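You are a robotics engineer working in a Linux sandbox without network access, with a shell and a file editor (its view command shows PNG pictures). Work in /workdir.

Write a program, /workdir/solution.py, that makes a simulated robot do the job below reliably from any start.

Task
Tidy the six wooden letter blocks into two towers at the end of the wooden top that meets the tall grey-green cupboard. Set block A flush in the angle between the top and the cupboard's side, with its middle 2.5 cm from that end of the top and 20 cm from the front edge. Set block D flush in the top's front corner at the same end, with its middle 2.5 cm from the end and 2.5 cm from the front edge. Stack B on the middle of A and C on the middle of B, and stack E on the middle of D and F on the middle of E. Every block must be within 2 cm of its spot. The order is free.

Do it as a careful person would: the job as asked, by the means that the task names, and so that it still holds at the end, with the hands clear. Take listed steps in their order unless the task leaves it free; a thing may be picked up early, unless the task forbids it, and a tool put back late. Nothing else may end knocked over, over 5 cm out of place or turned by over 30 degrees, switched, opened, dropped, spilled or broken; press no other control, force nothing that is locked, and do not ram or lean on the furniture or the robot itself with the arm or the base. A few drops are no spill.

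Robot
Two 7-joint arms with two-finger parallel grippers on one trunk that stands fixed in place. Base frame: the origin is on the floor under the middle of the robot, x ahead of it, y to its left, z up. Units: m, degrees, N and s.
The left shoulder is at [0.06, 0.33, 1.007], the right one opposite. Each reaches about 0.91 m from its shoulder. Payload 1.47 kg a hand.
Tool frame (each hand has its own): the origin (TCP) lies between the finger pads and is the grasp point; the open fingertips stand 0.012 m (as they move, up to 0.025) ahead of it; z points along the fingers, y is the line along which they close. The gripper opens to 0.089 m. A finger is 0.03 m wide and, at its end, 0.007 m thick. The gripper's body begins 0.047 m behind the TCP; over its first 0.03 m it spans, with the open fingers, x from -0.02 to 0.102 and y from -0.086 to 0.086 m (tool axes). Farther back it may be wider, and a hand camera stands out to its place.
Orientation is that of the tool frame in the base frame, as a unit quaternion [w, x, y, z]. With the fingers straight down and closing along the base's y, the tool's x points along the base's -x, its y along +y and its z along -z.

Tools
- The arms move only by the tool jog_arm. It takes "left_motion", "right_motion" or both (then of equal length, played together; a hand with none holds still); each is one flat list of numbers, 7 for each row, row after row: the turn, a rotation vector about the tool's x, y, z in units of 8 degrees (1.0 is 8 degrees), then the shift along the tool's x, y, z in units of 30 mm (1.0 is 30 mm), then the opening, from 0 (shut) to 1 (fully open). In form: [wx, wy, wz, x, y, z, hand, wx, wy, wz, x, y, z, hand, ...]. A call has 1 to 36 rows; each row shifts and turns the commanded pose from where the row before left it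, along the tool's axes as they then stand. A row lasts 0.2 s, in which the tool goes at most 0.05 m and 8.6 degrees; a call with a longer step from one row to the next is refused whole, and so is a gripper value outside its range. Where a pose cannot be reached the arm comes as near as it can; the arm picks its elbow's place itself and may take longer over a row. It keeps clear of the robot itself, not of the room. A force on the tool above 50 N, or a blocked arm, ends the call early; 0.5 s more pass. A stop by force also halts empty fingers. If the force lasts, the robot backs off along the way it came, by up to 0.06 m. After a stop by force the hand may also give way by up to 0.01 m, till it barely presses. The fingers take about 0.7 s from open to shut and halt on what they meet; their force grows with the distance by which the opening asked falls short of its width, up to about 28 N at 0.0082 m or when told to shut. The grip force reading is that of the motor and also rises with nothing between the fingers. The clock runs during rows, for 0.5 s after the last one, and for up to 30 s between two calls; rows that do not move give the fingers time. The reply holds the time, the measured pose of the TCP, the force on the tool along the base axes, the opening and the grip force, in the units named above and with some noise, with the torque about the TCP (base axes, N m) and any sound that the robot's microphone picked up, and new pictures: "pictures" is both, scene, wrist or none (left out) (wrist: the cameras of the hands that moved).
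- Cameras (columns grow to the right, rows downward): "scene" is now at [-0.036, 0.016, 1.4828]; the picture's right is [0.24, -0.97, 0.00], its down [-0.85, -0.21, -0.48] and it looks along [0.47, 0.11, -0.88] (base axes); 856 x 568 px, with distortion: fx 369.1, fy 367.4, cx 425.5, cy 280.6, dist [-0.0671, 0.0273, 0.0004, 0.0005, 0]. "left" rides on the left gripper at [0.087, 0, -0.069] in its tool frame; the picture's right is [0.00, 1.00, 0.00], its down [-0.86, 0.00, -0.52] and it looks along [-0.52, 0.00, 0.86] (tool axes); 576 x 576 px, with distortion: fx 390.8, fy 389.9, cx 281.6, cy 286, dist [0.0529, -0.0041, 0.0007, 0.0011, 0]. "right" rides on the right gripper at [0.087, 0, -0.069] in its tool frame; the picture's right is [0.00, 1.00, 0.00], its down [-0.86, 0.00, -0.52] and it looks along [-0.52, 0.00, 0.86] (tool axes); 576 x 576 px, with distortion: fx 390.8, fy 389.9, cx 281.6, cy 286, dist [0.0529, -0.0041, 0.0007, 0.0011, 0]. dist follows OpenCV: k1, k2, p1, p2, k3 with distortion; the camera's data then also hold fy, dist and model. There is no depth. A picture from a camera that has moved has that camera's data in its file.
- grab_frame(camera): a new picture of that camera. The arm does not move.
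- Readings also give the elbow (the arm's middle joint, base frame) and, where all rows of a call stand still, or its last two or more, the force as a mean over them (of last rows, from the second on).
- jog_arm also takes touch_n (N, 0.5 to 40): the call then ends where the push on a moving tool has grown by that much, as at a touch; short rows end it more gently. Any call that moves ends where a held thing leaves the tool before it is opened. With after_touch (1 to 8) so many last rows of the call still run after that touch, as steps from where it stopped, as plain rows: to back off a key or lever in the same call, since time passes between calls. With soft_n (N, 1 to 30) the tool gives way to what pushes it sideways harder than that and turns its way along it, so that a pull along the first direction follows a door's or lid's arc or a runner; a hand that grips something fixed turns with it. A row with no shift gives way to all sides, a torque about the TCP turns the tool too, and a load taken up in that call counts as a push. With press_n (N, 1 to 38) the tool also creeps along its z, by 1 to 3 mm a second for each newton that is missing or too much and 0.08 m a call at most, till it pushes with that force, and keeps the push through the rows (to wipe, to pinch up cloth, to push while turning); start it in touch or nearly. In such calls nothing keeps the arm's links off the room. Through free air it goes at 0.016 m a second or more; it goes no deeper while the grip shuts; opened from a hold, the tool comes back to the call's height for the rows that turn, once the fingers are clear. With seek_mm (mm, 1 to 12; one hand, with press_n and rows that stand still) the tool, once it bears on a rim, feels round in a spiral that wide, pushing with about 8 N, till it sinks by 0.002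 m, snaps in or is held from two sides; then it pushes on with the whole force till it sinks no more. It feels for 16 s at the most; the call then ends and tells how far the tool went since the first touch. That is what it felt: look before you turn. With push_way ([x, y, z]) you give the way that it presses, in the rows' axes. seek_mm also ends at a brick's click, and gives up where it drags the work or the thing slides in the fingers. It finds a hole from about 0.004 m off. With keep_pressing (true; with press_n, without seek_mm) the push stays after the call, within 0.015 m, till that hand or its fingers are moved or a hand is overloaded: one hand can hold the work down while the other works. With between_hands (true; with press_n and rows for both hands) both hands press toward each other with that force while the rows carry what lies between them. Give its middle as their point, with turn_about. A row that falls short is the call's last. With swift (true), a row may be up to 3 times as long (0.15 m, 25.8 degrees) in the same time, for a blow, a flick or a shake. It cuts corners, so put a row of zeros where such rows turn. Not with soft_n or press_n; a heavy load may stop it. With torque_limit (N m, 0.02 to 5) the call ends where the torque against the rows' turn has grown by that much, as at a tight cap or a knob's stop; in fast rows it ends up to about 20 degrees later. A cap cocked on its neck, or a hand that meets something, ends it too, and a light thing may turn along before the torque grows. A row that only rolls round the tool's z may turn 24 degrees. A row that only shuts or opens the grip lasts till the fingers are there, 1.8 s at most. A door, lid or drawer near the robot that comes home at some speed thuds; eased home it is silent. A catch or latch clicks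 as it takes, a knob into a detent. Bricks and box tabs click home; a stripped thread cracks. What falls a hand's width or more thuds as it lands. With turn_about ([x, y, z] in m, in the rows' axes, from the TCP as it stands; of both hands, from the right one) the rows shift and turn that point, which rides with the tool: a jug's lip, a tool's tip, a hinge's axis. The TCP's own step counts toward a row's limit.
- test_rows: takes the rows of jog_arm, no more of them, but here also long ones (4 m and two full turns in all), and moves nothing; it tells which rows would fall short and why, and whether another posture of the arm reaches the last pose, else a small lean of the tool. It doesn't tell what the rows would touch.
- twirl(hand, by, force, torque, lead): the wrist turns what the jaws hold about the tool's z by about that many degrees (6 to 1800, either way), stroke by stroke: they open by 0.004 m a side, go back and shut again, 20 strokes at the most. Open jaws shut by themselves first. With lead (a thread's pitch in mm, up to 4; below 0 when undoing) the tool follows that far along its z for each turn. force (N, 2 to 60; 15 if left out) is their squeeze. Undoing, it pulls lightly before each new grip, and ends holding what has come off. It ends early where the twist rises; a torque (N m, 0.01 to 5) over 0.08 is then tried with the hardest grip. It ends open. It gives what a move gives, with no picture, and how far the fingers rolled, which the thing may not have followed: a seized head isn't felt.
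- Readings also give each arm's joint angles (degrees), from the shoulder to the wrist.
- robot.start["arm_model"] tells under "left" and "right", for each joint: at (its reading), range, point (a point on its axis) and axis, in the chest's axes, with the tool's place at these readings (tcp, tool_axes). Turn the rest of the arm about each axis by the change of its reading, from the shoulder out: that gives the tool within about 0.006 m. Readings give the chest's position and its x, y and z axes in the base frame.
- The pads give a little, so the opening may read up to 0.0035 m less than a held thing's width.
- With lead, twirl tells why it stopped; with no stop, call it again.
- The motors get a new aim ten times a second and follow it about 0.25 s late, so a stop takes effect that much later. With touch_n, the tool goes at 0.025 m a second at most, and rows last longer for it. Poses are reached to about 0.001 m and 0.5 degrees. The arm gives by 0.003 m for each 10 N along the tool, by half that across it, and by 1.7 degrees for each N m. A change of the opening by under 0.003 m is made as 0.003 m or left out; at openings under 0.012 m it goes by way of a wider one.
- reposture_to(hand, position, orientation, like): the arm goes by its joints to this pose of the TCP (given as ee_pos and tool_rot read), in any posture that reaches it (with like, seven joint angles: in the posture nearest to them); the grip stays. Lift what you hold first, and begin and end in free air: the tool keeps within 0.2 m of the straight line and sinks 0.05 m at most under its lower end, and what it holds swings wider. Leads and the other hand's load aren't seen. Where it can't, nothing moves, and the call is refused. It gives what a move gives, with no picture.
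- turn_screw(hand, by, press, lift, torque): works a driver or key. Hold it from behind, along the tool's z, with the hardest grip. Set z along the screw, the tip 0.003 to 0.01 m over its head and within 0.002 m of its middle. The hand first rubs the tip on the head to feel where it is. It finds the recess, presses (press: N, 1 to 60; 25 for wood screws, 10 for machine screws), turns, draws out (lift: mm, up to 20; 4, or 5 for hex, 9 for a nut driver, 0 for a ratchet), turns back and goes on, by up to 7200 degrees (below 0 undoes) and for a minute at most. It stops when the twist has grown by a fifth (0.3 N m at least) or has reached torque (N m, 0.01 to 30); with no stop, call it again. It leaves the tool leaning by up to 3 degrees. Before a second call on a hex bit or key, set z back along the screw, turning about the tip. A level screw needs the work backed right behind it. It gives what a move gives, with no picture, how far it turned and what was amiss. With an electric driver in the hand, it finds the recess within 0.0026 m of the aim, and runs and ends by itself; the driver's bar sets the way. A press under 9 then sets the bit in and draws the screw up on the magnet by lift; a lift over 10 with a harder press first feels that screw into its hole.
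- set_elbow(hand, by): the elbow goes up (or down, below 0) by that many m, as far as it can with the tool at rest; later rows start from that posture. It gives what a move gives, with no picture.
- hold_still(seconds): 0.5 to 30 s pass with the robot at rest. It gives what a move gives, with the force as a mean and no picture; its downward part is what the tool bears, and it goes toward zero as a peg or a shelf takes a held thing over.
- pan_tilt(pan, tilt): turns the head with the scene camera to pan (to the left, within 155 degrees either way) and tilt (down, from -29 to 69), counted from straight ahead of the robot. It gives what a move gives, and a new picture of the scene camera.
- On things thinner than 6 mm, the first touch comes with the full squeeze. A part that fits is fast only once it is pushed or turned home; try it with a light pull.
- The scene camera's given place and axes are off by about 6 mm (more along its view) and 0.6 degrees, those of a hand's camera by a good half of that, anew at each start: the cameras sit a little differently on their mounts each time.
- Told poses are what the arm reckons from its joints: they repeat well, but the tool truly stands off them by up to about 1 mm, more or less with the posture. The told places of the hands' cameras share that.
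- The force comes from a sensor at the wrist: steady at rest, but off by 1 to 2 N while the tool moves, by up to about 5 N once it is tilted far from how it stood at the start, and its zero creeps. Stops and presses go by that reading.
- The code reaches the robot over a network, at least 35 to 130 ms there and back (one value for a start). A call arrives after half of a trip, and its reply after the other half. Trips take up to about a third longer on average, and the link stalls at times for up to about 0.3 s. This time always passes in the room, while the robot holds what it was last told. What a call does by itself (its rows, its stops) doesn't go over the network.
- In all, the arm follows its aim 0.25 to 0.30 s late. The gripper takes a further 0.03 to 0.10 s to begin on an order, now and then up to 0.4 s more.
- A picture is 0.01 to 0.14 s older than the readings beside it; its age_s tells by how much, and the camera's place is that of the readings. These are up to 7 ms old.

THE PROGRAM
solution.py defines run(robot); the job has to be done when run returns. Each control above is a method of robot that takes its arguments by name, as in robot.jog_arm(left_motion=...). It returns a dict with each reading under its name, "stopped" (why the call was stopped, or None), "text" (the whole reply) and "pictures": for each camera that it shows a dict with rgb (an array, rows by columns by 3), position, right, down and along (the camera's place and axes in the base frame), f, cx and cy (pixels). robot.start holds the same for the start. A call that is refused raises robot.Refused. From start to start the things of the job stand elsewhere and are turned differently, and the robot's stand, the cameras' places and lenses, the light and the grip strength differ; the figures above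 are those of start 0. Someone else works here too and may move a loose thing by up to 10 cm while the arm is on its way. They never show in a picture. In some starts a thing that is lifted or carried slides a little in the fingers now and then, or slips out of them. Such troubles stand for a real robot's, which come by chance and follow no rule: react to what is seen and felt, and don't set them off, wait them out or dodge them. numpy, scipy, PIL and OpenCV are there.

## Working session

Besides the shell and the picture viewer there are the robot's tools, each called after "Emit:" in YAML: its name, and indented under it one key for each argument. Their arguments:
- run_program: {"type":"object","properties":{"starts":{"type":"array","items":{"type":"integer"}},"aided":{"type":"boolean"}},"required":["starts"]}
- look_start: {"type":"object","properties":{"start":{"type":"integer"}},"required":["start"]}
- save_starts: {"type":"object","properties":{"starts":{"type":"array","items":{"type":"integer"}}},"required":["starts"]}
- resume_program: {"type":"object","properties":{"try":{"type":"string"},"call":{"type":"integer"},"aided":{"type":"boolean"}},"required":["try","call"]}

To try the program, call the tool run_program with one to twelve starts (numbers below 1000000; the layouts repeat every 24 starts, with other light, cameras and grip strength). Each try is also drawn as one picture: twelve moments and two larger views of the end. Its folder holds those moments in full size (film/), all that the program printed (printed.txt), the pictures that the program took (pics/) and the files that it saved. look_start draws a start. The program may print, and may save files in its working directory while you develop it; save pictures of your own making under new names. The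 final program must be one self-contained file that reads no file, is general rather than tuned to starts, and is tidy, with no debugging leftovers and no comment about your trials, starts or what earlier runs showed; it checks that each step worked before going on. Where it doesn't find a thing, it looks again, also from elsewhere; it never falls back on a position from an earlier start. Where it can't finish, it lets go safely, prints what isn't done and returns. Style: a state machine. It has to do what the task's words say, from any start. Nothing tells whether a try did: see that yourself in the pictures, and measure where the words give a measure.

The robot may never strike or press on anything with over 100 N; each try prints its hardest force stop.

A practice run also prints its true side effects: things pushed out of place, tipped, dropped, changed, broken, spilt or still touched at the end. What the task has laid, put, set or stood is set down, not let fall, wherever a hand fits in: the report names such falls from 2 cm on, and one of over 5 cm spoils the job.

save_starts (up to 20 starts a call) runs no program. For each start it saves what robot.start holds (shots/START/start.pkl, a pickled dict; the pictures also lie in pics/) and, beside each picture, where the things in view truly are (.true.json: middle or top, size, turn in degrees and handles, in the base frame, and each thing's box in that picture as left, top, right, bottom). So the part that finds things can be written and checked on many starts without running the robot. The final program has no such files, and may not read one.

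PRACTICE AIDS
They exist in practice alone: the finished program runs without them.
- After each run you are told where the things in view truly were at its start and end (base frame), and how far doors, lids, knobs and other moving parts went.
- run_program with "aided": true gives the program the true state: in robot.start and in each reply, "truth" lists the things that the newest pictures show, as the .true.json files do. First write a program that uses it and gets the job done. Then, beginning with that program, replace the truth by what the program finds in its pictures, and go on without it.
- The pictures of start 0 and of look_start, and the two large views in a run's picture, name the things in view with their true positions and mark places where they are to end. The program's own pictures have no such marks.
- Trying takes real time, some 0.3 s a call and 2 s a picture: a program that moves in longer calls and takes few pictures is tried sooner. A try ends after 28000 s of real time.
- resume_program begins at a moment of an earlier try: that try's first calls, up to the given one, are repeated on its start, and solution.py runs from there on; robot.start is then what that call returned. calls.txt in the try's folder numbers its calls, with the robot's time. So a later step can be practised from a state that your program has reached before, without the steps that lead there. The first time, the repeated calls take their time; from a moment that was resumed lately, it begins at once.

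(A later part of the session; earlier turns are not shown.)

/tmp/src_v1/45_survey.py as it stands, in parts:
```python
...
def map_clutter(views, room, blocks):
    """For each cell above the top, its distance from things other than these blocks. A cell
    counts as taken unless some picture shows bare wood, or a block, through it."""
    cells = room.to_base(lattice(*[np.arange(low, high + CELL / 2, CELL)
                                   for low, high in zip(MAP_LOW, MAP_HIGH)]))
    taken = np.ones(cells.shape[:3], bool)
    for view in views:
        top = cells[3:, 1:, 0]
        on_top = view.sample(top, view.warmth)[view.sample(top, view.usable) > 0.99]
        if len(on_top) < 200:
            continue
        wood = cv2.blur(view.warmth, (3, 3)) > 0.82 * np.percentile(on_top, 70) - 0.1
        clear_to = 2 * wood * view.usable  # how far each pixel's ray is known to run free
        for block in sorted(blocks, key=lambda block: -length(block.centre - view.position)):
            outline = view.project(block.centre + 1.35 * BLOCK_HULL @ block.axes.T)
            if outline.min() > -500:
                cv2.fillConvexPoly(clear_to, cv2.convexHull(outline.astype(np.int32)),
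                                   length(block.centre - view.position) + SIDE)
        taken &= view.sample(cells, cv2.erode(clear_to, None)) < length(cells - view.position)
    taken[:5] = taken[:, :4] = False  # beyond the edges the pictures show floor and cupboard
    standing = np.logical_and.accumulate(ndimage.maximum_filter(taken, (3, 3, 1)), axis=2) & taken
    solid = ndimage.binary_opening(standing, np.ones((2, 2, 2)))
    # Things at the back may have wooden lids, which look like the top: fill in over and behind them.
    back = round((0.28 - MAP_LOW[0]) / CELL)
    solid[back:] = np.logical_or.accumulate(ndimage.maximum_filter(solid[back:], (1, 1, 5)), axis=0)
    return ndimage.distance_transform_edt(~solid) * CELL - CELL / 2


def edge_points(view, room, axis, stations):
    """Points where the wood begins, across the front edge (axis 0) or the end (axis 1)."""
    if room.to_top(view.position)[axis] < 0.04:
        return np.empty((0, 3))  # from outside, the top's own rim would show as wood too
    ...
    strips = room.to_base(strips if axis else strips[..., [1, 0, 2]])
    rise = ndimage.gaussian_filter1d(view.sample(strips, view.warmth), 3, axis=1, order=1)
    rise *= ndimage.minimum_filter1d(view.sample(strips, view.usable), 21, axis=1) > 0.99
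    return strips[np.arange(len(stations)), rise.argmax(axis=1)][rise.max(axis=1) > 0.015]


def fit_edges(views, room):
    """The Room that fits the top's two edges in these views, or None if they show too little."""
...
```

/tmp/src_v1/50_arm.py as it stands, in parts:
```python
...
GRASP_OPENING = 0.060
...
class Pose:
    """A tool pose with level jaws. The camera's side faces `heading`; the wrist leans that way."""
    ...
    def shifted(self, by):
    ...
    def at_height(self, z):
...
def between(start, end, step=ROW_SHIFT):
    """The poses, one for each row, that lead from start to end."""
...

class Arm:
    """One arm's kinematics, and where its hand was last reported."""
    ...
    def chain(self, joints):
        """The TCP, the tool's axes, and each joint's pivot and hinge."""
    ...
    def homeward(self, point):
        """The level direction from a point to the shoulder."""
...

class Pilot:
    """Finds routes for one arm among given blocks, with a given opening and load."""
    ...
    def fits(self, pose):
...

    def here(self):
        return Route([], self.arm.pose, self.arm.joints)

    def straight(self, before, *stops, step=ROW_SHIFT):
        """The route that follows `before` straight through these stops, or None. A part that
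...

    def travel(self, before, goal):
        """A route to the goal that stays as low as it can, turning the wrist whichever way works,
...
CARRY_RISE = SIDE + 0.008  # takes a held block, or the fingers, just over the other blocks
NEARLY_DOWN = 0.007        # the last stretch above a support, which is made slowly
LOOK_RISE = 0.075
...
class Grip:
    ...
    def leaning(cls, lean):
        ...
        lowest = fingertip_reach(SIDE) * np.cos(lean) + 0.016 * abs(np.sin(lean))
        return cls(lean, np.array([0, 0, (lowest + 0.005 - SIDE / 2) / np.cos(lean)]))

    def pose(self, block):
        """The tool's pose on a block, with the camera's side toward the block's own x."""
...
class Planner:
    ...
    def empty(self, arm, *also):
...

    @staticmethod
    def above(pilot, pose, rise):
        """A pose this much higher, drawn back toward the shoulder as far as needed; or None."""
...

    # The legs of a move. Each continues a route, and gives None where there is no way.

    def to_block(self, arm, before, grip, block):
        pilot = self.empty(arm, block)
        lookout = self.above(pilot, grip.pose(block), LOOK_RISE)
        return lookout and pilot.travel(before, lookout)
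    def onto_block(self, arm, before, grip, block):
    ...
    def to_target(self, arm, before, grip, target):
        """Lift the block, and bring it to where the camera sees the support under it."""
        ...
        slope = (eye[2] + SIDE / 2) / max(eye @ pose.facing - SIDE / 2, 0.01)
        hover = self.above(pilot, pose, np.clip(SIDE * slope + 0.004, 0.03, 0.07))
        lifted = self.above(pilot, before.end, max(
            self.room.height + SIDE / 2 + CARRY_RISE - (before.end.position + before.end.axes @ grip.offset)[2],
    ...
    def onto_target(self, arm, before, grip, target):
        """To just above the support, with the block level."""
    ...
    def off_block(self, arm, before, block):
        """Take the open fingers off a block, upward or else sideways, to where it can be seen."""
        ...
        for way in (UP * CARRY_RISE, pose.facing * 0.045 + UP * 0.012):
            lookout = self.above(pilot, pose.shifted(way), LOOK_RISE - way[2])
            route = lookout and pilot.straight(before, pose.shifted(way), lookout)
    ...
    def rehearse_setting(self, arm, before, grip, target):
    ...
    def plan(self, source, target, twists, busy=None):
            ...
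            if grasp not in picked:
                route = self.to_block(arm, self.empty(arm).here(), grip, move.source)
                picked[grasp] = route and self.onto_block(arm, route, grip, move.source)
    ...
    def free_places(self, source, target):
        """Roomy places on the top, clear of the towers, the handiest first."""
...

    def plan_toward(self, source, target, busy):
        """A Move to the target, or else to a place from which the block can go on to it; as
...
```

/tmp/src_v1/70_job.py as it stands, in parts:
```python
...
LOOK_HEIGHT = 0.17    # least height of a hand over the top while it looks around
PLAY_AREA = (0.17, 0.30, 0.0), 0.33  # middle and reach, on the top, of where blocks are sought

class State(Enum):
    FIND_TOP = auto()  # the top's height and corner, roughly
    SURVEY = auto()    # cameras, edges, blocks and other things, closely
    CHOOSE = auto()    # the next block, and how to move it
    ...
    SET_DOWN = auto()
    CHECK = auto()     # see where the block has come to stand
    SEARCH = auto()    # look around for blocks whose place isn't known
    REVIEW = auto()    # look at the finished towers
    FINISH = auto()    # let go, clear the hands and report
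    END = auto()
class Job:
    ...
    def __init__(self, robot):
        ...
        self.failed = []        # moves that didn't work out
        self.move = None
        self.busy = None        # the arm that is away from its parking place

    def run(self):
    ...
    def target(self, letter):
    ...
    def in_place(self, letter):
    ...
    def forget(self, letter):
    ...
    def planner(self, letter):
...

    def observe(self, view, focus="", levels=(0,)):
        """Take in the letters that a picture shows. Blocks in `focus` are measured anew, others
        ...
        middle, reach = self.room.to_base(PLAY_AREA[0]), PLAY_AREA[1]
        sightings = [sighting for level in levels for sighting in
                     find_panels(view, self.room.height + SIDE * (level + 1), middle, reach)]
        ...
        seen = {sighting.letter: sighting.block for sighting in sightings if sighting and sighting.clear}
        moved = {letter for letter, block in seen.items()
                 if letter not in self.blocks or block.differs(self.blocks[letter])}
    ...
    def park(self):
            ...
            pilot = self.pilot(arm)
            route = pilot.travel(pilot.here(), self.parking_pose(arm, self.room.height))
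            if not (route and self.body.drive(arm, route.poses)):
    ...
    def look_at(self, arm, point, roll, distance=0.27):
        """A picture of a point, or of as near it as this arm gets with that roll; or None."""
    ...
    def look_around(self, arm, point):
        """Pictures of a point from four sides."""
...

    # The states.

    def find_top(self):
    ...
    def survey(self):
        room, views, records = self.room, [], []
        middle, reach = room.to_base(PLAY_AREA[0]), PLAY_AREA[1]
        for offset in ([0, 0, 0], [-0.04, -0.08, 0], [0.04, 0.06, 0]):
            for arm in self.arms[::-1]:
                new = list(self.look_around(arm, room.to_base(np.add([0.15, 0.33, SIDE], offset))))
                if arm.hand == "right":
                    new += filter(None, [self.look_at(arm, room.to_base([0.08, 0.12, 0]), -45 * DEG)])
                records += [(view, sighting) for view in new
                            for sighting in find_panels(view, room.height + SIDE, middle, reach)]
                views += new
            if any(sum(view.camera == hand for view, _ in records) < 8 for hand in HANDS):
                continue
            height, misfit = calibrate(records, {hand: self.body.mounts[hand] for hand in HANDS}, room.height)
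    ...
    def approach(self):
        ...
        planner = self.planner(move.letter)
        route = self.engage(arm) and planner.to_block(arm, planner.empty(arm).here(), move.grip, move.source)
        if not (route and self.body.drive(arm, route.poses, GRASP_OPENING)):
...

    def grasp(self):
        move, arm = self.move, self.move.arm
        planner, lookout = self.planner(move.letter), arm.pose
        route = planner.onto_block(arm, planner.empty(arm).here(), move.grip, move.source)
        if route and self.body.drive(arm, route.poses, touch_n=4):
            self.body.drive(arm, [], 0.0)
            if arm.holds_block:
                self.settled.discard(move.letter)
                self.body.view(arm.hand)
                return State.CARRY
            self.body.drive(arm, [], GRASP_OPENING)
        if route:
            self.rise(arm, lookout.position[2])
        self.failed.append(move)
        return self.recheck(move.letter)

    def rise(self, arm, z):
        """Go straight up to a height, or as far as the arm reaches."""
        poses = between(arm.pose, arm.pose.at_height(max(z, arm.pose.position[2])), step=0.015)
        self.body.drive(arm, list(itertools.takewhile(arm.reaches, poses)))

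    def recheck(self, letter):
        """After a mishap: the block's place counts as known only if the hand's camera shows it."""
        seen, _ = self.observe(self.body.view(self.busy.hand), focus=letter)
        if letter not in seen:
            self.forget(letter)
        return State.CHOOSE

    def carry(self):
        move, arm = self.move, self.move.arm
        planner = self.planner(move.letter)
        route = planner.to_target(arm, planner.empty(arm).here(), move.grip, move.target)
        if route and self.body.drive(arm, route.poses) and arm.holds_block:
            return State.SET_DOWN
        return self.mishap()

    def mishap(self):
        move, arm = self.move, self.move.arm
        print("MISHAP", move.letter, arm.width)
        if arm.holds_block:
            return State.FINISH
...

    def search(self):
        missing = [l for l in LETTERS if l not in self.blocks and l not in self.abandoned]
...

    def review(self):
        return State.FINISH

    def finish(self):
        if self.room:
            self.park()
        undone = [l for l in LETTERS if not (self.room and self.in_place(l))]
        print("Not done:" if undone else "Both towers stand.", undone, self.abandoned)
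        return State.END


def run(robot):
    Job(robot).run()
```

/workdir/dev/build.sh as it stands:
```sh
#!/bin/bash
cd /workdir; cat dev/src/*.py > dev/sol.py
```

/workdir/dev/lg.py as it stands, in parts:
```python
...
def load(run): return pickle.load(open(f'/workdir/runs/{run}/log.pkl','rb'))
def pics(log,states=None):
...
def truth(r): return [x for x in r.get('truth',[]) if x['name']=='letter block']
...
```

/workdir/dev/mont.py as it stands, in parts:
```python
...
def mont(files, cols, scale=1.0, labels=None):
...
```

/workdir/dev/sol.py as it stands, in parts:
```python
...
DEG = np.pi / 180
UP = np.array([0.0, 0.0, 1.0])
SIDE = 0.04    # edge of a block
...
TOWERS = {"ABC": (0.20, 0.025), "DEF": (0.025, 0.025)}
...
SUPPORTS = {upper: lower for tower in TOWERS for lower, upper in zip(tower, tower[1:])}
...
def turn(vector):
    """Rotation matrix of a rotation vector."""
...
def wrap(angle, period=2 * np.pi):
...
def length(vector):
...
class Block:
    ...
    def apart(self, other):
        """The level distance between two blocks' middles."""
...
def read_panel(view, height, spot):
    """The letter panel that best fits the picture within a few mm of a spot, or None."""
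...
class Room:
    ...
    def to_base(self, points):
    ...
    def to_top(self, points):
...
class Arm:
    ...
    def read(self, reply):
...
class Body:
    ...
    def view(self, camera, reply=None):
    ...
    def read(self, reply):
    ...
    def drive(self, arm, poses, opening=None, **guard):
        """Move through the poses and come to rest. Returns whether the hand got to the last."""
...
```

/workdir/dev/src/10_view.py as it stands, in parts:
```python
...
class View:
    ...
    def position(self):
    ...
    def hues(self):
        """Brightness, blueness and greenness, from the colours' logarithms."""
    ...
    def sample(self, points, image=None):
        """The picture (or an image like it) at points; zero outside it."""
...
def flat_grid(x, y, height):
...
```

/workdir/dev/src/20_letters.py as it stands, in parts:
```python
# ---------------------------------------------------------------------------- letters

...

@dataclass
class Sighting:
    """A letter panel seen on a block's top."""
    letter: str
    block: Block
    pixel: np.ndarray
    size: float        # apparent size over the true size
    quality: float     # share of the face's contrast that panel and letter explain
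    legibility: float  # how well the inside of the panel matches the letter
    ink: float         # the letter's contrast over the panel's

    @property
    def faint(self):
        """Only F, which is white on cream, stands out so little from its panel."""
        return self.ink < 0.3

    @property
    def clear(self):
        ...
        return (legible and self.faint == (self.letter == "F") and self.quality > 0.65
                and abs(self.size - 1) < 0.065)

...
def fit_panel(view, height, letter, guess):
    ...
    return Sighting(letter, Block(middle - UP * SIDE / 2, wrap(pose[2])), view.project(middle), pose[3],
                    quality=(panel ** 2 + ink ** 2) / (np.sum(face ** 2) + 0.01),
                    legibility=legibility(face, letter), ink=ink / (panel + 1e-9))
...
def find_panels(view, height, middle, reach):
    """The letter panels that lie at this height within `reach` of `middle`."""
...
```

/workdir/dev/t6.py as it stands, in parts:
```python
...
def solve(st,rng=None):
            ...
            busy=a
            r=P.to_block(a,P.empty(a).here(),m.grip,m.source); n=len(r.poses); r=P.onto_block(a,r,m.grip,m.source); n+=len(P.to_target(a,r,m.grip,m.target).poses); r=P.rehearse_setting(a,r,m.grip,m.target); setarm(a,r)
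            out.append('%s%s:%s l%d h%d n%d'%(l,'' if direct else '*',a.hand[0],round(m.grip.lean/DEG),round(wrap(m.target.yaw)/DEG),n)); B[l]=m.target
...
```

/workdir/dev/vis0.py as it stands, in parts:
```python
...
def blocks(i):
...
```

View /workdir/dev/m1.png

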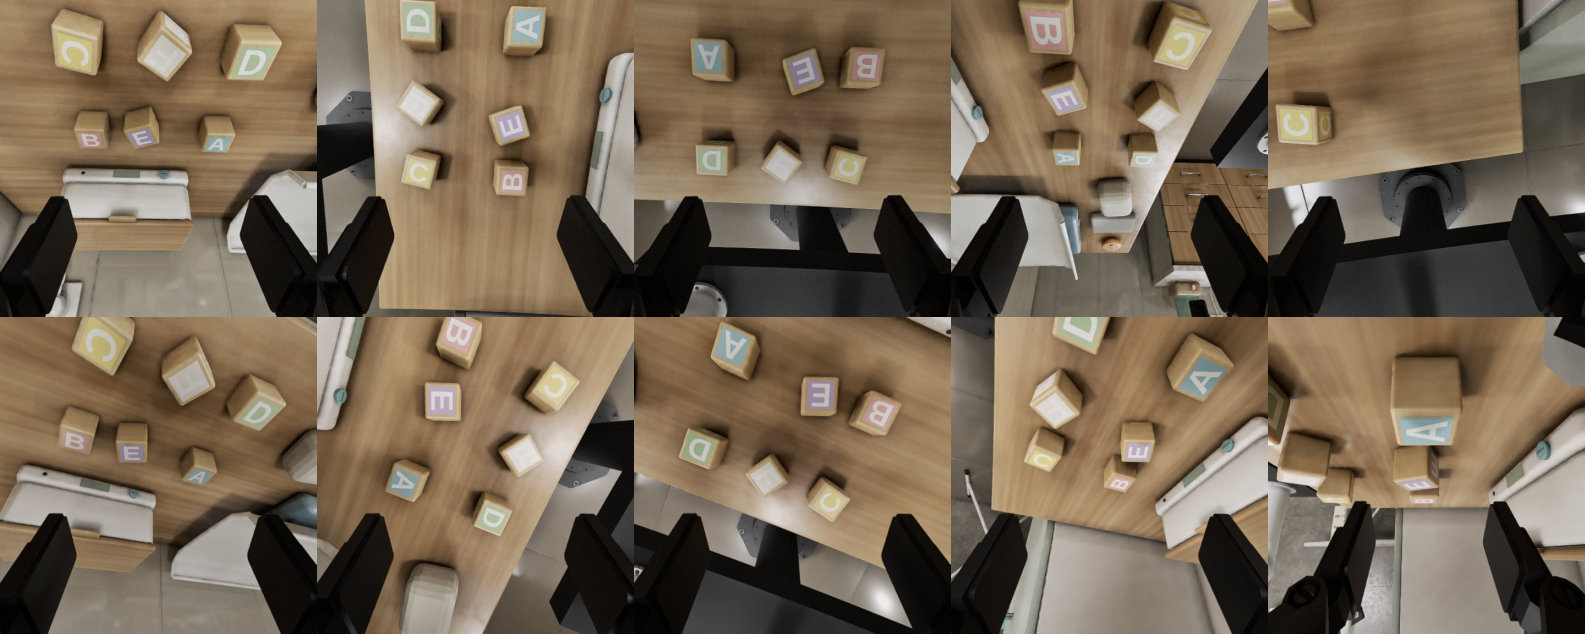

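```bash
cd /workdir && OMP_NUM_THREADS=1 python3 - <<'E'
import sys; sys.path.insert(0,'dev')
from lg import *
S=pickle.load(open('/tmp/S.pkl','rb')); ims=[]
for r in ('008_start1','008_start3'):
    o,V,room,B=S[r]
    for v in V[1:5]:
        g=room.to_base(flat_grid(np.arange(.12,-.08,-.001),np.arange(.5,-.06,-.0015),0))
        w=cv2.applyColorMap(np.clip(v.sample(g,v.warmth)*200+50,0,255).astype(np.uint8),cv2.COLORMAP_JET)
        ims.append(np.vstack([(v.sample(g)[...,::-1]*(.5+.5*v.sample(g,v.usable)[...,None])).astype(np.uint8),w]))
cv2.imwrite('dev/m1.png',mont(ims,4))
E
```

```text
(no output)
```

View /workdir/dev/m1.png

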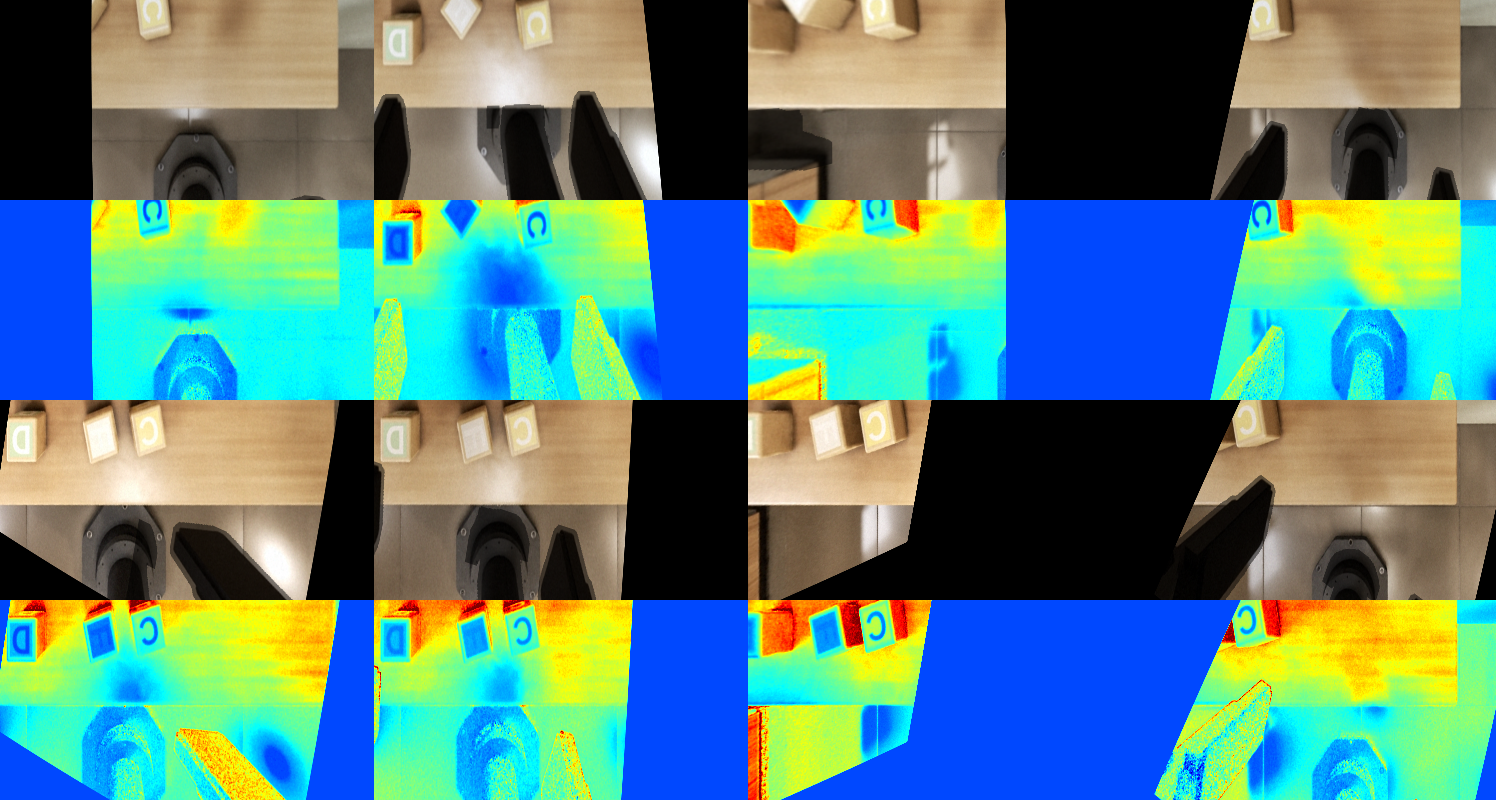

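```bash
cd /workdir && python3 - <<'E'
p='/workdir/dev/src/45_survey.py'; s=open(p).read()
s=s.replace('''    rise = ndimage.gaussian_filter1d(view.sample(strips, view.warmth), 3, axis=1, order=1)
''','''    woodiness = view.sample(strips, view.warmth + view.hues[..., 0])  # warmer or brighter
    rise = ndimage.gaussian_filter(woodiness, (1, 3), order=(0, 1))
''')
s=s.replace('''    rise *= ndimage.minimum_filter1d(view.sample(strips, view.usable), 21, axis=1) > 0.99
''','''    rise *= ndimage.minimum_filter(view.sample(strips, view.usable), (9, 25)) > 0.99
''')
s=s.replace("[rise.max(axis=1) > 0.015]","[rise.max(axis=1) > 0.03]")
s=s.replace('''    standing = np.logical_and.accumulate(ndimage.maximum_filter(taken, (3, 3, 1)), axis=2) & taken
    solid = ndimage.binary_opening(standing, np.ones((2, 2, 2)))
''','''    solid = ndimage.binary_opening(taken, np.ones((2, 2, 2)))
''')
open(p,'w').write(s)
E
bash dev/build.sh; cat > dev/t10.py <<'E'
import sys; sys.path.insert(0,'dev')
from lg import *
S=pickle.load(open('/tmp/S.pkl','rb')); ims=[]
for r,(o,V,room,B) in S.items():
    V=V[:9]
    if '-v' in sys.argv:
      for ax,st in ((0,np.arange(.02,.5,.005)),(1,np.arange(.03,.2,.003))):
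        P=[room.to_top(edge_points(v,room,ax,st))[:,ax]*1000 for v in V]
        print(ax,[(len(p),int(np.median(p)),int(p.std())) for p in P if len(p)])
    e=fit_edges(V,room); print(r,e and (e.corner,round(e.yaw/DEG,2)))
    gaps=map_clutter([o,*V],e or room,B.values()); so=gaps<0; z=np.arange(so.shape[2])
    top=(so*(z+1)).max(2); bot=np.where(so.any(2),so.argmax(2)+1,0)
    g=(e or room).to_base(flat_grid(np.arange(.565,-.025,-.002),np.arange(.905,-.005,-.002),0))
    ims.append(o.sample(g)[...,::-1].astype(np.uint8))
    for hm in (top,bot): ims.append(cv2.resize(cv2.applyColorMap((hm[::-1,::-1]*18).astype(np.uint8),cv2.COLORMAP_JET),None,fx=5,fy=5,interpolation=0))
cv2.imwrite('dev/m1.png',mont(ims,3))
E
OMP_NUM_THREADS=1 python3 dev/t10.py -v; python3 -c "
import json
for x in json.load(open('shots/0/pics/000_scene.true.json'))['things']+json.load(open('shots/3/pics/000_scene.true.json'))['things']:
    if 'scale' in x['name'] or 'nappy' in x['name'] or x['name']=='wipes warmer': print({k:v for k,v in x.items() if k!='box'})"; grep -h -o "baby scale middle[^;]*" -r runs/*/*.txt | head -2
```

```text
0 [(35, 11, 7), (19, 12, 0), (51, 12, 0), (24, 11, 0), (62, 12, 0), (42, 12, 0), (69, 11, 7)]
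1 [(57, 4, 0), (44, 2, 0), (26, 0, 0)]
008_start0 (array([ 0.3551, -0.1721,  0.8497]), np.float64(-0.15))
0 [(64, 12, 8), (23, 12, 0), (54, 12, 0), (43, 12, 0), (65, 12, 0), (63, 12, 0)]
1 [(40, -6, 0), (38, -7, 0), (30, -6, 0), (33, -6, 0)]
008_start1 (array([ 0.4042, -0.1747,  0.8487]), np.float64(-0.03))
0 [(75, 8, 0), (22, 8, 0), (44, 8, 0), (27, 8, 0), (66, 8, 0), (37, 8, 0), (70, 8, 3)]
1 [(28, 0, 0), (28, -2, 0), (44, -2, 0)]
008_start2 (array([ 0.4561, -0.2743,  0.8479]), np.float64(-0.07))
0 [(96, 15, 0), (55, 15, 0), (40, 15, 0), (47, 15, 13), (69, 16, 0), (52, 16, 0), (70, 16, 7)]
1 [(11, -1, 0), (30, -1, 0), (35, 0, 0)]
008_start3 (array([ 0.5556, -0.2727,  0.8494]), np.float64(-0.02))
{'name': 'used nappy', 'centre': [0.46, 0.4, 0.877], 'corners': [[0.423, 0.433, 0.884], [0.437, 0.357, 0.87], [0.496, 0.367, 0.884], [0.483, 0.444, 0.883]], 'top_z': 0.904}
{'name': 'baby scale tare button', 'centre': [0.544, 0.53, 0.877], 'handles': [[0.541, 0.53, 0.877]], 'moves': 'slides', 'axis': [1.0, 0.0, 0.0], 'now': -0.0, 'shut_open': [0.0, 0.002]}
{'name': 'fresh nappy', 'centre': [0.45, 0.58, 0.861], 'corners': [[0.389, 0.63, 0.862], [0.395, 0.525, 0.862], [0.51, 0.531, 0.86], [0.505, 0.636, 0.86]], 'top_z': 0.872}
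{'name': 'wipes warmer', 'centre': [0.737, 0.11, 0.901], 'size': [0.236, 0.151, 0.103], 'yaw': -90.0, 'tilt': 0, 'foot_top_z': [0.85, 0.953]}
{'name': 'used nappy', 'centre': [0.66, 0.3, 0.877], 'corners': [[0.623, 0.333, 0.884], [0.637, 0.257, 0.87], [0.696, 0.267, 0.884], [0.683, 0.344, 0.883]], 'top_z': 0.904}
```

View /workdir/dev/m1.png

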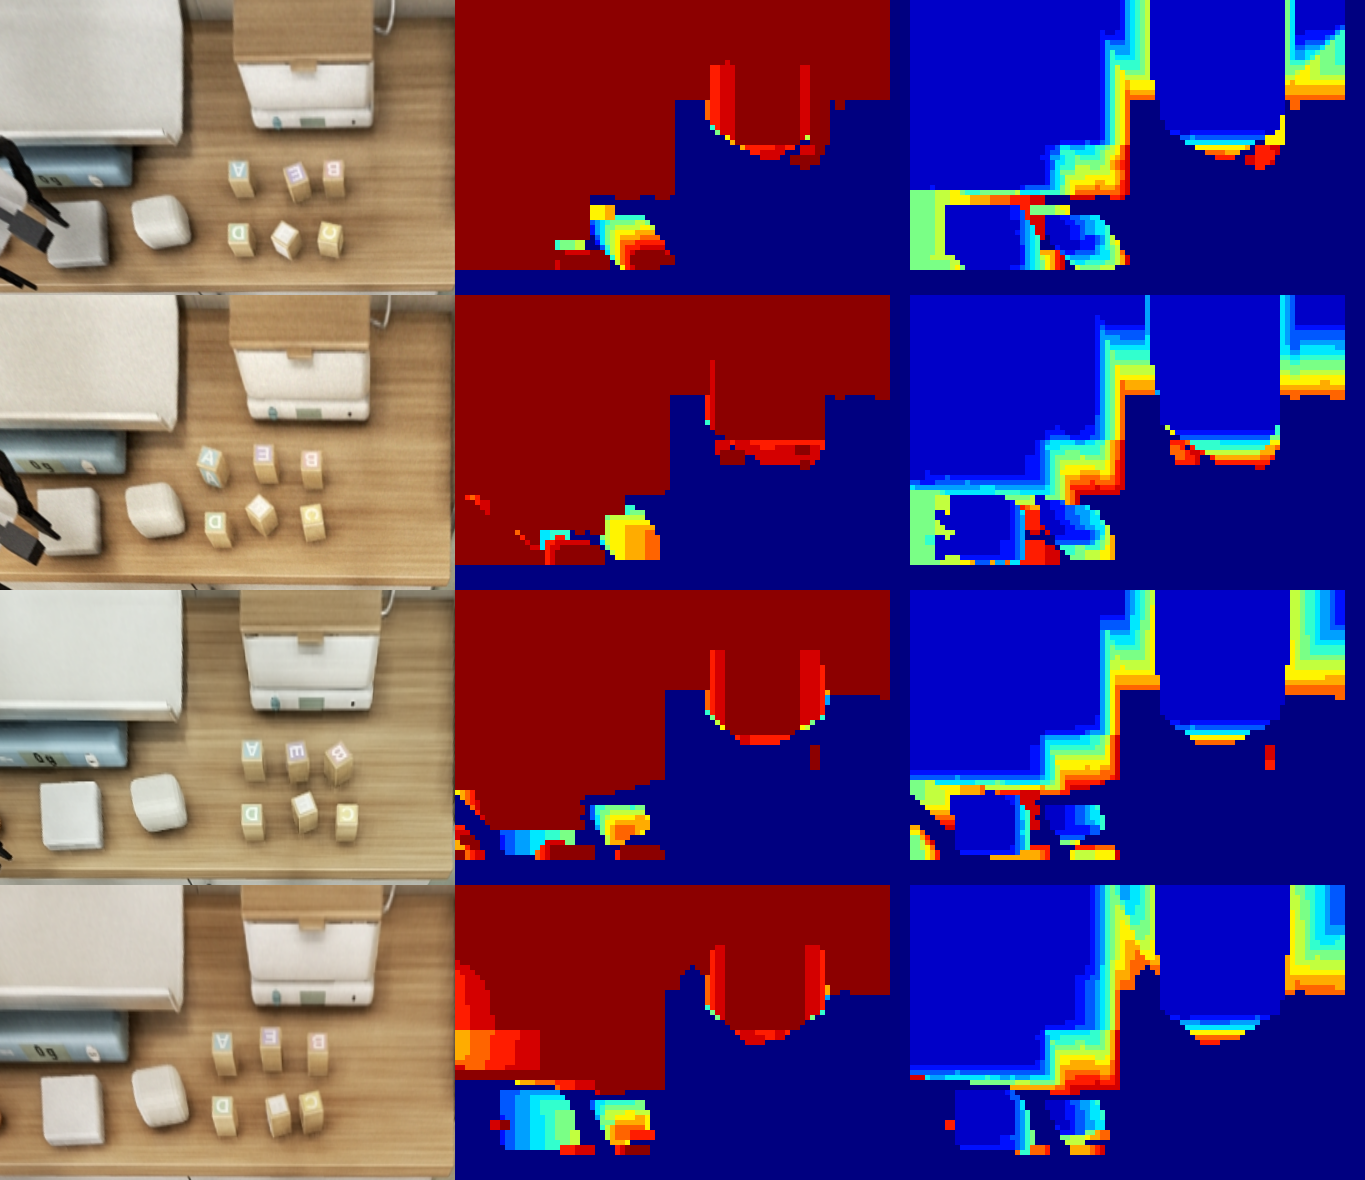

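```bash
cd /workdir && OMP_NUM_THREADS=1 python3 - <<'E'
import sys; sys.path.insert(0,'dev')
from lg import *
log=load('008_start2')
for i,t,v,r,last in pics(log,('approach',)):
    if not 105<i<118: continue
    print(i,[(x['centre'],x['yaw']) for x in truth(r)][3:])
    for l,(c,y) in t['blocks'].items():
        s=read_panel(v,c[2]+.02,c[:2])
        if s and s.clear:
            d=v.position-c-[0,0,.02]; print('  ',l,s.letter,((s.block.centre-c)*1000).round(1),round(wrap(s.block.yaw-y,np.pi/2)/DEG,1),'elev',round(np.degrees(np.arcsin(d[2]/length(d)))),'q%.2f'%s.quality)
# errors of all clear sightings by elevation
rows=[]
for run in ('008_start0','008_start2'):
  for i,t,v,r,last in pics(load(run),('approach','check','search','set_down')):
    for x in truth(r):
        c=np.array(x['centre']); s=read_panel(v,c[2]+.02,c[:2])
        if s and s.clear:
            d=v.position-c-[0,0,.02]; rows.append((np.degrees(np.arcsin(d[2]/length(d))),length(s.block.centre-c)*1000,abs(wrap(s.block.yaw-x['yaw']*DEG,np.pi/2))/DEG,length(d),s.size))
R=np.array(rows)
for lo,hi in ((0,20),(20,25),(25,30),(30,40),(40,50),(50,90)):
    S=R[(R[:,0]>=lo)&(R[:,0]<hi)]
    if len(S): print(lo,hi,len(S),np.percentile(S[:,1],[50,100]).round(1),np.percentile(S[:,2],[50,100]).round(1),S[:,3].max().round(2),np.percentile(S[:,4],[0,100]).round(3))
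E
```

```text
110 [([0.593, 0.143, 0.87], 94.0), ([0.647, 0.037, 0.87], -170.0), ([0.549, 0.022, 0.87], 111.0)]
113 [([0.593, 0.143, 0.87], 94.0), ([0.647, 0.037, 0.87], -170.0), ([0.549, 0.022, 0.87], 111.0)]
   E E [-0.6 -0.   0. ] -1.8 elev 31 q0.78
   D D [6.3 2.6 0. ] 1.0 elev 49 q0.91
116 [([0.593, 0.143, 0.87], 94.0), ([0.647, 0.037, 0.87], -170.0), ([0.549, 0.022, 0.87], 111.0)]
   D D [-0.5 -0.4  0. ] 0.1 elev 49 q0.90
0 20 3 [2.5 2.8] [0.4 0.6] 0.31 [1.003 1.005]
20 25 1 [0.8 0.8] [0.3 0.3] 0.24 [0.977 0.977]
25 30 8 [1.8 2.5] [0.3 0.7] 0.3 [0.963 1.003]
30 40 18 [1.4 8.8] [0.2 3.2] 0.24 [0.959 0.985]
40 50 7 [1.7 2.4] [0.1 0.3] 0.18 [0.968 0.985]
50 90 18 [1.2 2.6] [0.3 0.6] 0.25 [0.979 1.004]
```

```bash
cd /workdir && python3 - <<'E'
def edit(name,*pairs):
    p='/workdir/dev/src/'+name; s=open(p).read()
    for a,b in pairs:
        if isinstance(a,tuple):
            i=s.index(a[0]); j=s.index(a[1],i) if a[1] else len(s); s=s[:i]+b+s[j:]
        else:
            assert a in s,(name,a); s=s.replace(a,b)
    open(p,'w').write(s)
import inspect
open('/workdir/dev/ed.py','w').write('''def edit(name,*pairs):
    p='/workdir/dev/src/'+name; s=open(p).read()
    for a,b in pairs:
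        if isinstance(a,tuple):
            i=s.index(a[0]); j=s.index(a[1],i) if a[1] else len(s); s=s[:i]+b+s[j:]
        else:
            assert a in s,(name,a); s=s.replace(a,b)
    open(p,'w').write(s)
''')
edit('20_letters.py',
 ('''    size: float        # apparent size over the true size
''','''    size: float        # apparent size over the true size
    below: float       # how far the panel lies below the camera
'''),
 ("and abs(self.size - 1) < 0.065)","and abs(self.size - 1) < min(0.025 + 0.008 / self.below, 0.1))"),
 ('''                    quality=(panel''','''                    below=view.position[2] - height,
                    quality=(panel'''))
edit('50_arm.py',
 (("    def travel(self","# ------"),'''    def above(self, pose, rise):
        """A pose this much higher, drawn back toward the shoulder as far as needed; or None."""
        if rise < 0.001:
            return pose
        home = self.arm.homeward(pose.position)
        raised = (pose.shifted(UP * rise + home * back) for back in np.arange(0, rise + 0.03, 0.02))
        return next(filter(self.fits, raised), None)

    def travel(self, before, goal):
        """A route to the goal that stays as low as it can, turning the wrist whichever way works,
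        directly or by way of the top's front edge, where the hand has room to turn."""
        if not self.fits(goal):
            return None
        start = before.end
        short = wrap(goal.heading - start.heading)
        sideways = np.clip(self.room.to_top(self.arm.shoulder)[1], 0.2, 0.42)
        for depth, rise in itertools.product((None, 0.07, -0.06), (0.0, 0.03, 0.06, 0.1, 0.14)):
            z = max(start.position[2], goal.position[2]) + rise
            for spin in (short, short - np.copysign(2 * np.pi, short)):
                end = replace(goal, heading=start.heading + spin)
                stops = [self.above(pose, z - pose.position[2]) for pose in (start, end)]
                if depth is not None:
                    turning = Pose(self.room.to_base([depth, sideways, 0]), start.heading).at_height(z)
                    stops[1:1] = turning, replace(turning, heading=end.heading)
                route = all(stops) and self.straight(before, *stops, end)
                if route:
                    return route
        return None


'''),
 (("    @staticmethod\n    def above","    # The legs"),""),
 ("self.above(pilot, grip.pose(block), LOOK_RISE)","pilot.above(grip.pose(block), LOOK_RISE)"),
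 ("self.above(pilot, pose, np.clip","pilot.above(pose, np.clip"),
 (("        lifted = self.above(","        lift = "),'''        held_at = before.end.position + before.end.axes @ grip.offset
        lifted = pilot.above(before.end, max(self.room.height + SIDE / 2 + CARRY_RISE - held_at[2], 0.012))
'''),
 ("self.above(pilot, pose.shifted(way), LOOK_RISE - way[2])","pilot.above(pose.shifted(way), LOOK_RISE - way[2])"),
 ("(lowest + 0.005 - SIDE / 2)","(lowest + 0.006 - SIDE / 2)"),
 ('''    def plan_toward(''','''    def place_for_held(self, move):
        """A free place on which the block in the hand can be set down, or None."""
        arm, grip = move.arm, move.grip
        held = Block(arm.pose.position, arm.pose.heading)
        for place in self.free_places(held, held)[:24:2]:
            settings = [side for _, side in self.settings(arm, grip, place, [0.0, 45 * DEG])]
            for side in sorted(settings, key=lambda side: abs(wrap(side.yaw - held.yaw))):
                if side.apart(move.target) > SIDE and self.rehearse_setting(arm, arm.here, grip, side):
                    return side
        return None

    def plan_toward('''),
 ('''    def here(self):
        return Route([], self.arm.pose, self.arm.joints)

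''',''),
 ('''    @property
    def holds_block''','''    @property
    def here(self):
        return Route([], self.pose, self.joints)

    @property
    def holds_block'''),
 ("self.empty(arm).here()","arm.here"),
 (('@dataclass\nclass Route','class Pilot'),''),
 ('class Arm:','''@dataclass
class Route:
    """A checked chain of poses, and the arm's state at its end."""
    poses: list
    end: Pose
    joints: np.ndarray


class Arm:'''))
edit('70_job.py',
 ("pilot.here()","arm.here"),("planner.empty(arm).here()","arm.here"),
 ('''    CHECK = auto()     # see where the block has come to stand
''','''    CHECK = auto()     # see where the block has come to stand
    PUT_AWAY = auto()  # the block in the hand can't go to its target: find it another place
    DROPPED = auto()   # the block has slipped out of the hand
'''),
 ('''        self.move = None
''','''        self.move = None
        self.setbacks = 0       # times that the block in the hand couldn't be set down
'''),
 (("        room, views, records = self.room","            if any(sum("),'''        room, views, records = self.room, [], []
        middle, reach = room.to_base(PLAY_AREA[0]), PLAY_AREA[1]
        for offset in ([0, 0, 0], [-0.04, -0.08, 0], [0.04, 0.06, 0]):
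            for arm in self.arms[::-1]:
                new = list(self.look_around(arm, room.to_base(np.add([0.15, 0.33, SIDE], offset))))
                roll = np.copysign(45 * DEG, arm.roll(arm.pose.position, arm.pose.heading))
                new += filter(None, (self.look_at(arm, room.to_base(np.add(place, offset)), roll)
                                     for place in OVERHEAD_VIEWS[arm.hand]))
                records += [(view, sighting) for view in new
                            for sighting in find_panels(view, room.height + SIDE, middle, reach)]
                views += new
'''),
 ('''

class State(Enum)''','''# Points over the top that each hand looks straight down on, for the edges and the other things.
OVERHEAD_VIEWS = {"right": [(0.27, 0.24, SIDE), (0.08, 0.12, 0.0)],
                  "left": [(0.27, 0.38, 2 * SIDE), (0.16, 0.48, 2 * SIDE), (0.08, 0.58, SIDE)]}


class State(Enum)'''),
 (("    def grasp(self)","    def search(self)"),'''    def grasp(self):
        move, arm = self.move, self.move.arm
        route = self.planner(move.letter).onto_block(arm, arm.here, move.grip, move.source)
        if route and self.body.drive(arm, route.poses, touch_n=4):
            self.body.drive(arm, [], 0.0)
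            if arm.holds_block:
                self.settled.discard(move.letter)
                self.setbacks = 0
                self.body.view(arm.hand)
                return State.CARRY
            self.body.drive(arm, [], GRASP_OPENING)
        self.failed.append(move)
        self.rise(arm, move.source.centre[2] + LOOK_RISE)
        return self.look_again(move.letter)

    def carry(self):
        move, arm = self.move, self.move.arm
        route = self.planner(move.letter).to_target(arm, arm.here, move.grip, move.target)
        arrived = route and self.body.drive(arm, route.poses)
        if not arm.holds_block:
            return State.DROPPED
        return State.SET_DOWN if arrived else State.PUT_AWAY

    def set_down(self):
        move, arm = self.move, self.move.arm
        view = self.body.view(arm.hand)
        support = SUPPORTS.get(move.letter) if move.target.top > self.room.height + 1.5 * SIDE else None
        if support:
            seen = self.measure(view, support)
            print("SUPPORT", seen and ((seen.centre - self.blocks[support].centre) * 1000).round(1))
            if seen:
                self.blocks[support] = seen
            else:
                self.forget(support)
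            if not self.in_place(support):
                return State.PUT_AWAY
            move.target = replace(move.target, centre=self.target(move.letter).centre)
        route = self.planner(move.letter).onto_target(arm, arm.here, move.grip, move.target)
        if not route:
            return State.PUT_AWAY
        rest = route.end.shifted(-UP * NEARLY_DOWN)
        if self.body.drive(arm, route.poses, touch_n=4) and arm.holds_block:
            self.lower(arm, rest.position[2] - 0.008)
        print("TOUCH", ((arm.pose.position - rest.position) * 1000).round(1))
        if not arm.holds_block:
            return State.DROPPED
        if not -0.006 < arm.pose.position[2] - rest.position[2] < 0.012:
            self.forget(support)
            return State.PUT_AWAY
        self.body.drive(arm, [], GRASP_OPENING)
        self.blocks[move.letter] = move.target
        self.settled.add(move.letter)
        return State.CHECK

    def check(self):
        move, arm = self.move, self.move.arm
        route = self.planner(move.letter).off_block(arm, arm.here, move.target)
        if not (route and self.body.drive(arm, route.poses)):
            self.rise(arm, move.target.centre[2] + LOOK_RISE)
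        return self.look_again(move.letter)

    def put_away(self):
        move, arm = self.move, self.move.arm
        self.failed.append(replace(move))
        self.setbacks += 1
        place = self.setbacks <= 3 and self.planner(move.letter).place_for_held(move)
        if place:
            move.target = place
            return State.CARRY
        self.lower(arm, self.room.height)
        return State.DROPPED

    def dropped(self):
        move, arm = self.move, self.move.arm
        self.forget(move.letter)
        self.body.drive(arm, [], GRASP_OPENING)
        self.rise(arm, self.room.height + LOOK_HEIGHT)
        return self.look_again(move.letter)

'''),
 ('''    # The states.
''','''    def rise(self, arm, z):
        """Go up to a height: drawn back where the reach needs that, else as far as the arm gets."""
        pilot, straight_up = self.pilot(arm), arm.pose.at_height(max(z, arm.pose.position[2]))
        goal = pilot.above(arm.pose, z - arm.pose.position[2])
        route = goal and pilot.straight(arm.here, goal)
        self.body.drive(arm, route.poses if route else list(filter(arm.reaches, between(arm.pose, straight_up))))

    def lower(self, arm, z):
        """Go down slowly until something is touched, to this height at most."""
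        self.body.drive(arm, between(arm.pose, arm.pose.at_height(z), step=0.0015), touch_n=2.5)

    def look_again(self, letter):
        """The block's place counts as known only if the busy hand's camera now shows it."""
        seen, _ = self.observe(self.body.view(self.busy.hand), focus=letter)
        if letter not in seen:
            self.forget(letter)
        return State.CHOOSE

    # The states.
'''),
 ('''    def observe(self''','''    def measure(self, view, letter):
        """A block as this picture shows it near its believed place, or None."""
        block = self.blocks[letter]
        sighting = read_panel(view, block.top, block.centre[:2])
        return sighting.block if sighting and sighting.clear and sighting.letter == letter else None

    def observe(self'''),
 (("        sightings = [sighting for level","        moved = {"),'''        seen = {sighting.letter: sighting.block for level in levels for sighting in
                find_panels(view, self.room.height + SIDE * (level + 1), middle, reach)}
        expected = {letter: self.measure(view, letter) for letter in self.blocks}
        seen.update({letter: block for letter, block in expected.items() if block})
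'''),
 (("    def review(self)","    def finish"),'''    def review(self):
        for tower in TOWERS:
            letter = next((letter for letter in tower[::-1] if self.in_place(letter)), None)
            if letter is None:
                continue
            arms = sorted(self.arms, key=lambda arm: arm is not self.busy)
            point = self.blocks[letter].centre + UP * SIDE / 2
            views = itertools.chain.from_iterable(self.look_around(arm, point) for arm in arms)
            if not any(letter in self.observe(view, focus=letter)[0] for view in views):
                self.forget(letter)
            if not self.in_place(letter):
                return State.CHOOSE
        return State.FINISH

'''))
E
sed -i 's/P.empty(a).here()/a.here/' dev/t6.py; bash dev/mk.sh; OMP_NUM_THREADS=1 python3 dev/t6.py 0 0 2 3 17
```

```text
0 [ 0.35 -0.18] 2s A:l l26 h90 n81 | B:l l33 h90 n20 | C:l l26 h90 n26 | D:l l0 h-180 n55 | E:l l0 h-180 n29 | F:l l0 h-180 n31 [ 9. 38. 71.]
2 [ 0.45 -0.28] 3s A:r l26 h90 n63 | B:r l26 h90 n68 | C:r l26 h90 n24 | D:r l0 h90 n33 | E:r l13 h90 n32 | F:r l0 h-90 n39 [ 19. -10.  -7.]
3 [ 0.55 -0.28] 20s A*:l l-38 h-22 n39 | A:r l33 h106 n53 | B*:r l-26 h0 n34 | B:r l40 h106 n46 | C:r l40 h110 n79 | D:r l26 h-180 n35 | E:r l-38 h0 n43 | F:r l26 h-180 n45 [ 59. -15. -46.]
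17 [ 0.5  -0.23] 36s A*:l l13 h-180 n50 | A:r l26 h90 n61 | B:r l26 h94 n90 | C:r l40 h102 n35 | D:r l26 h-180 n36 | E:l l13 h90 n48 | F:l l13 h90 n32 [23. 46. 47.]
```

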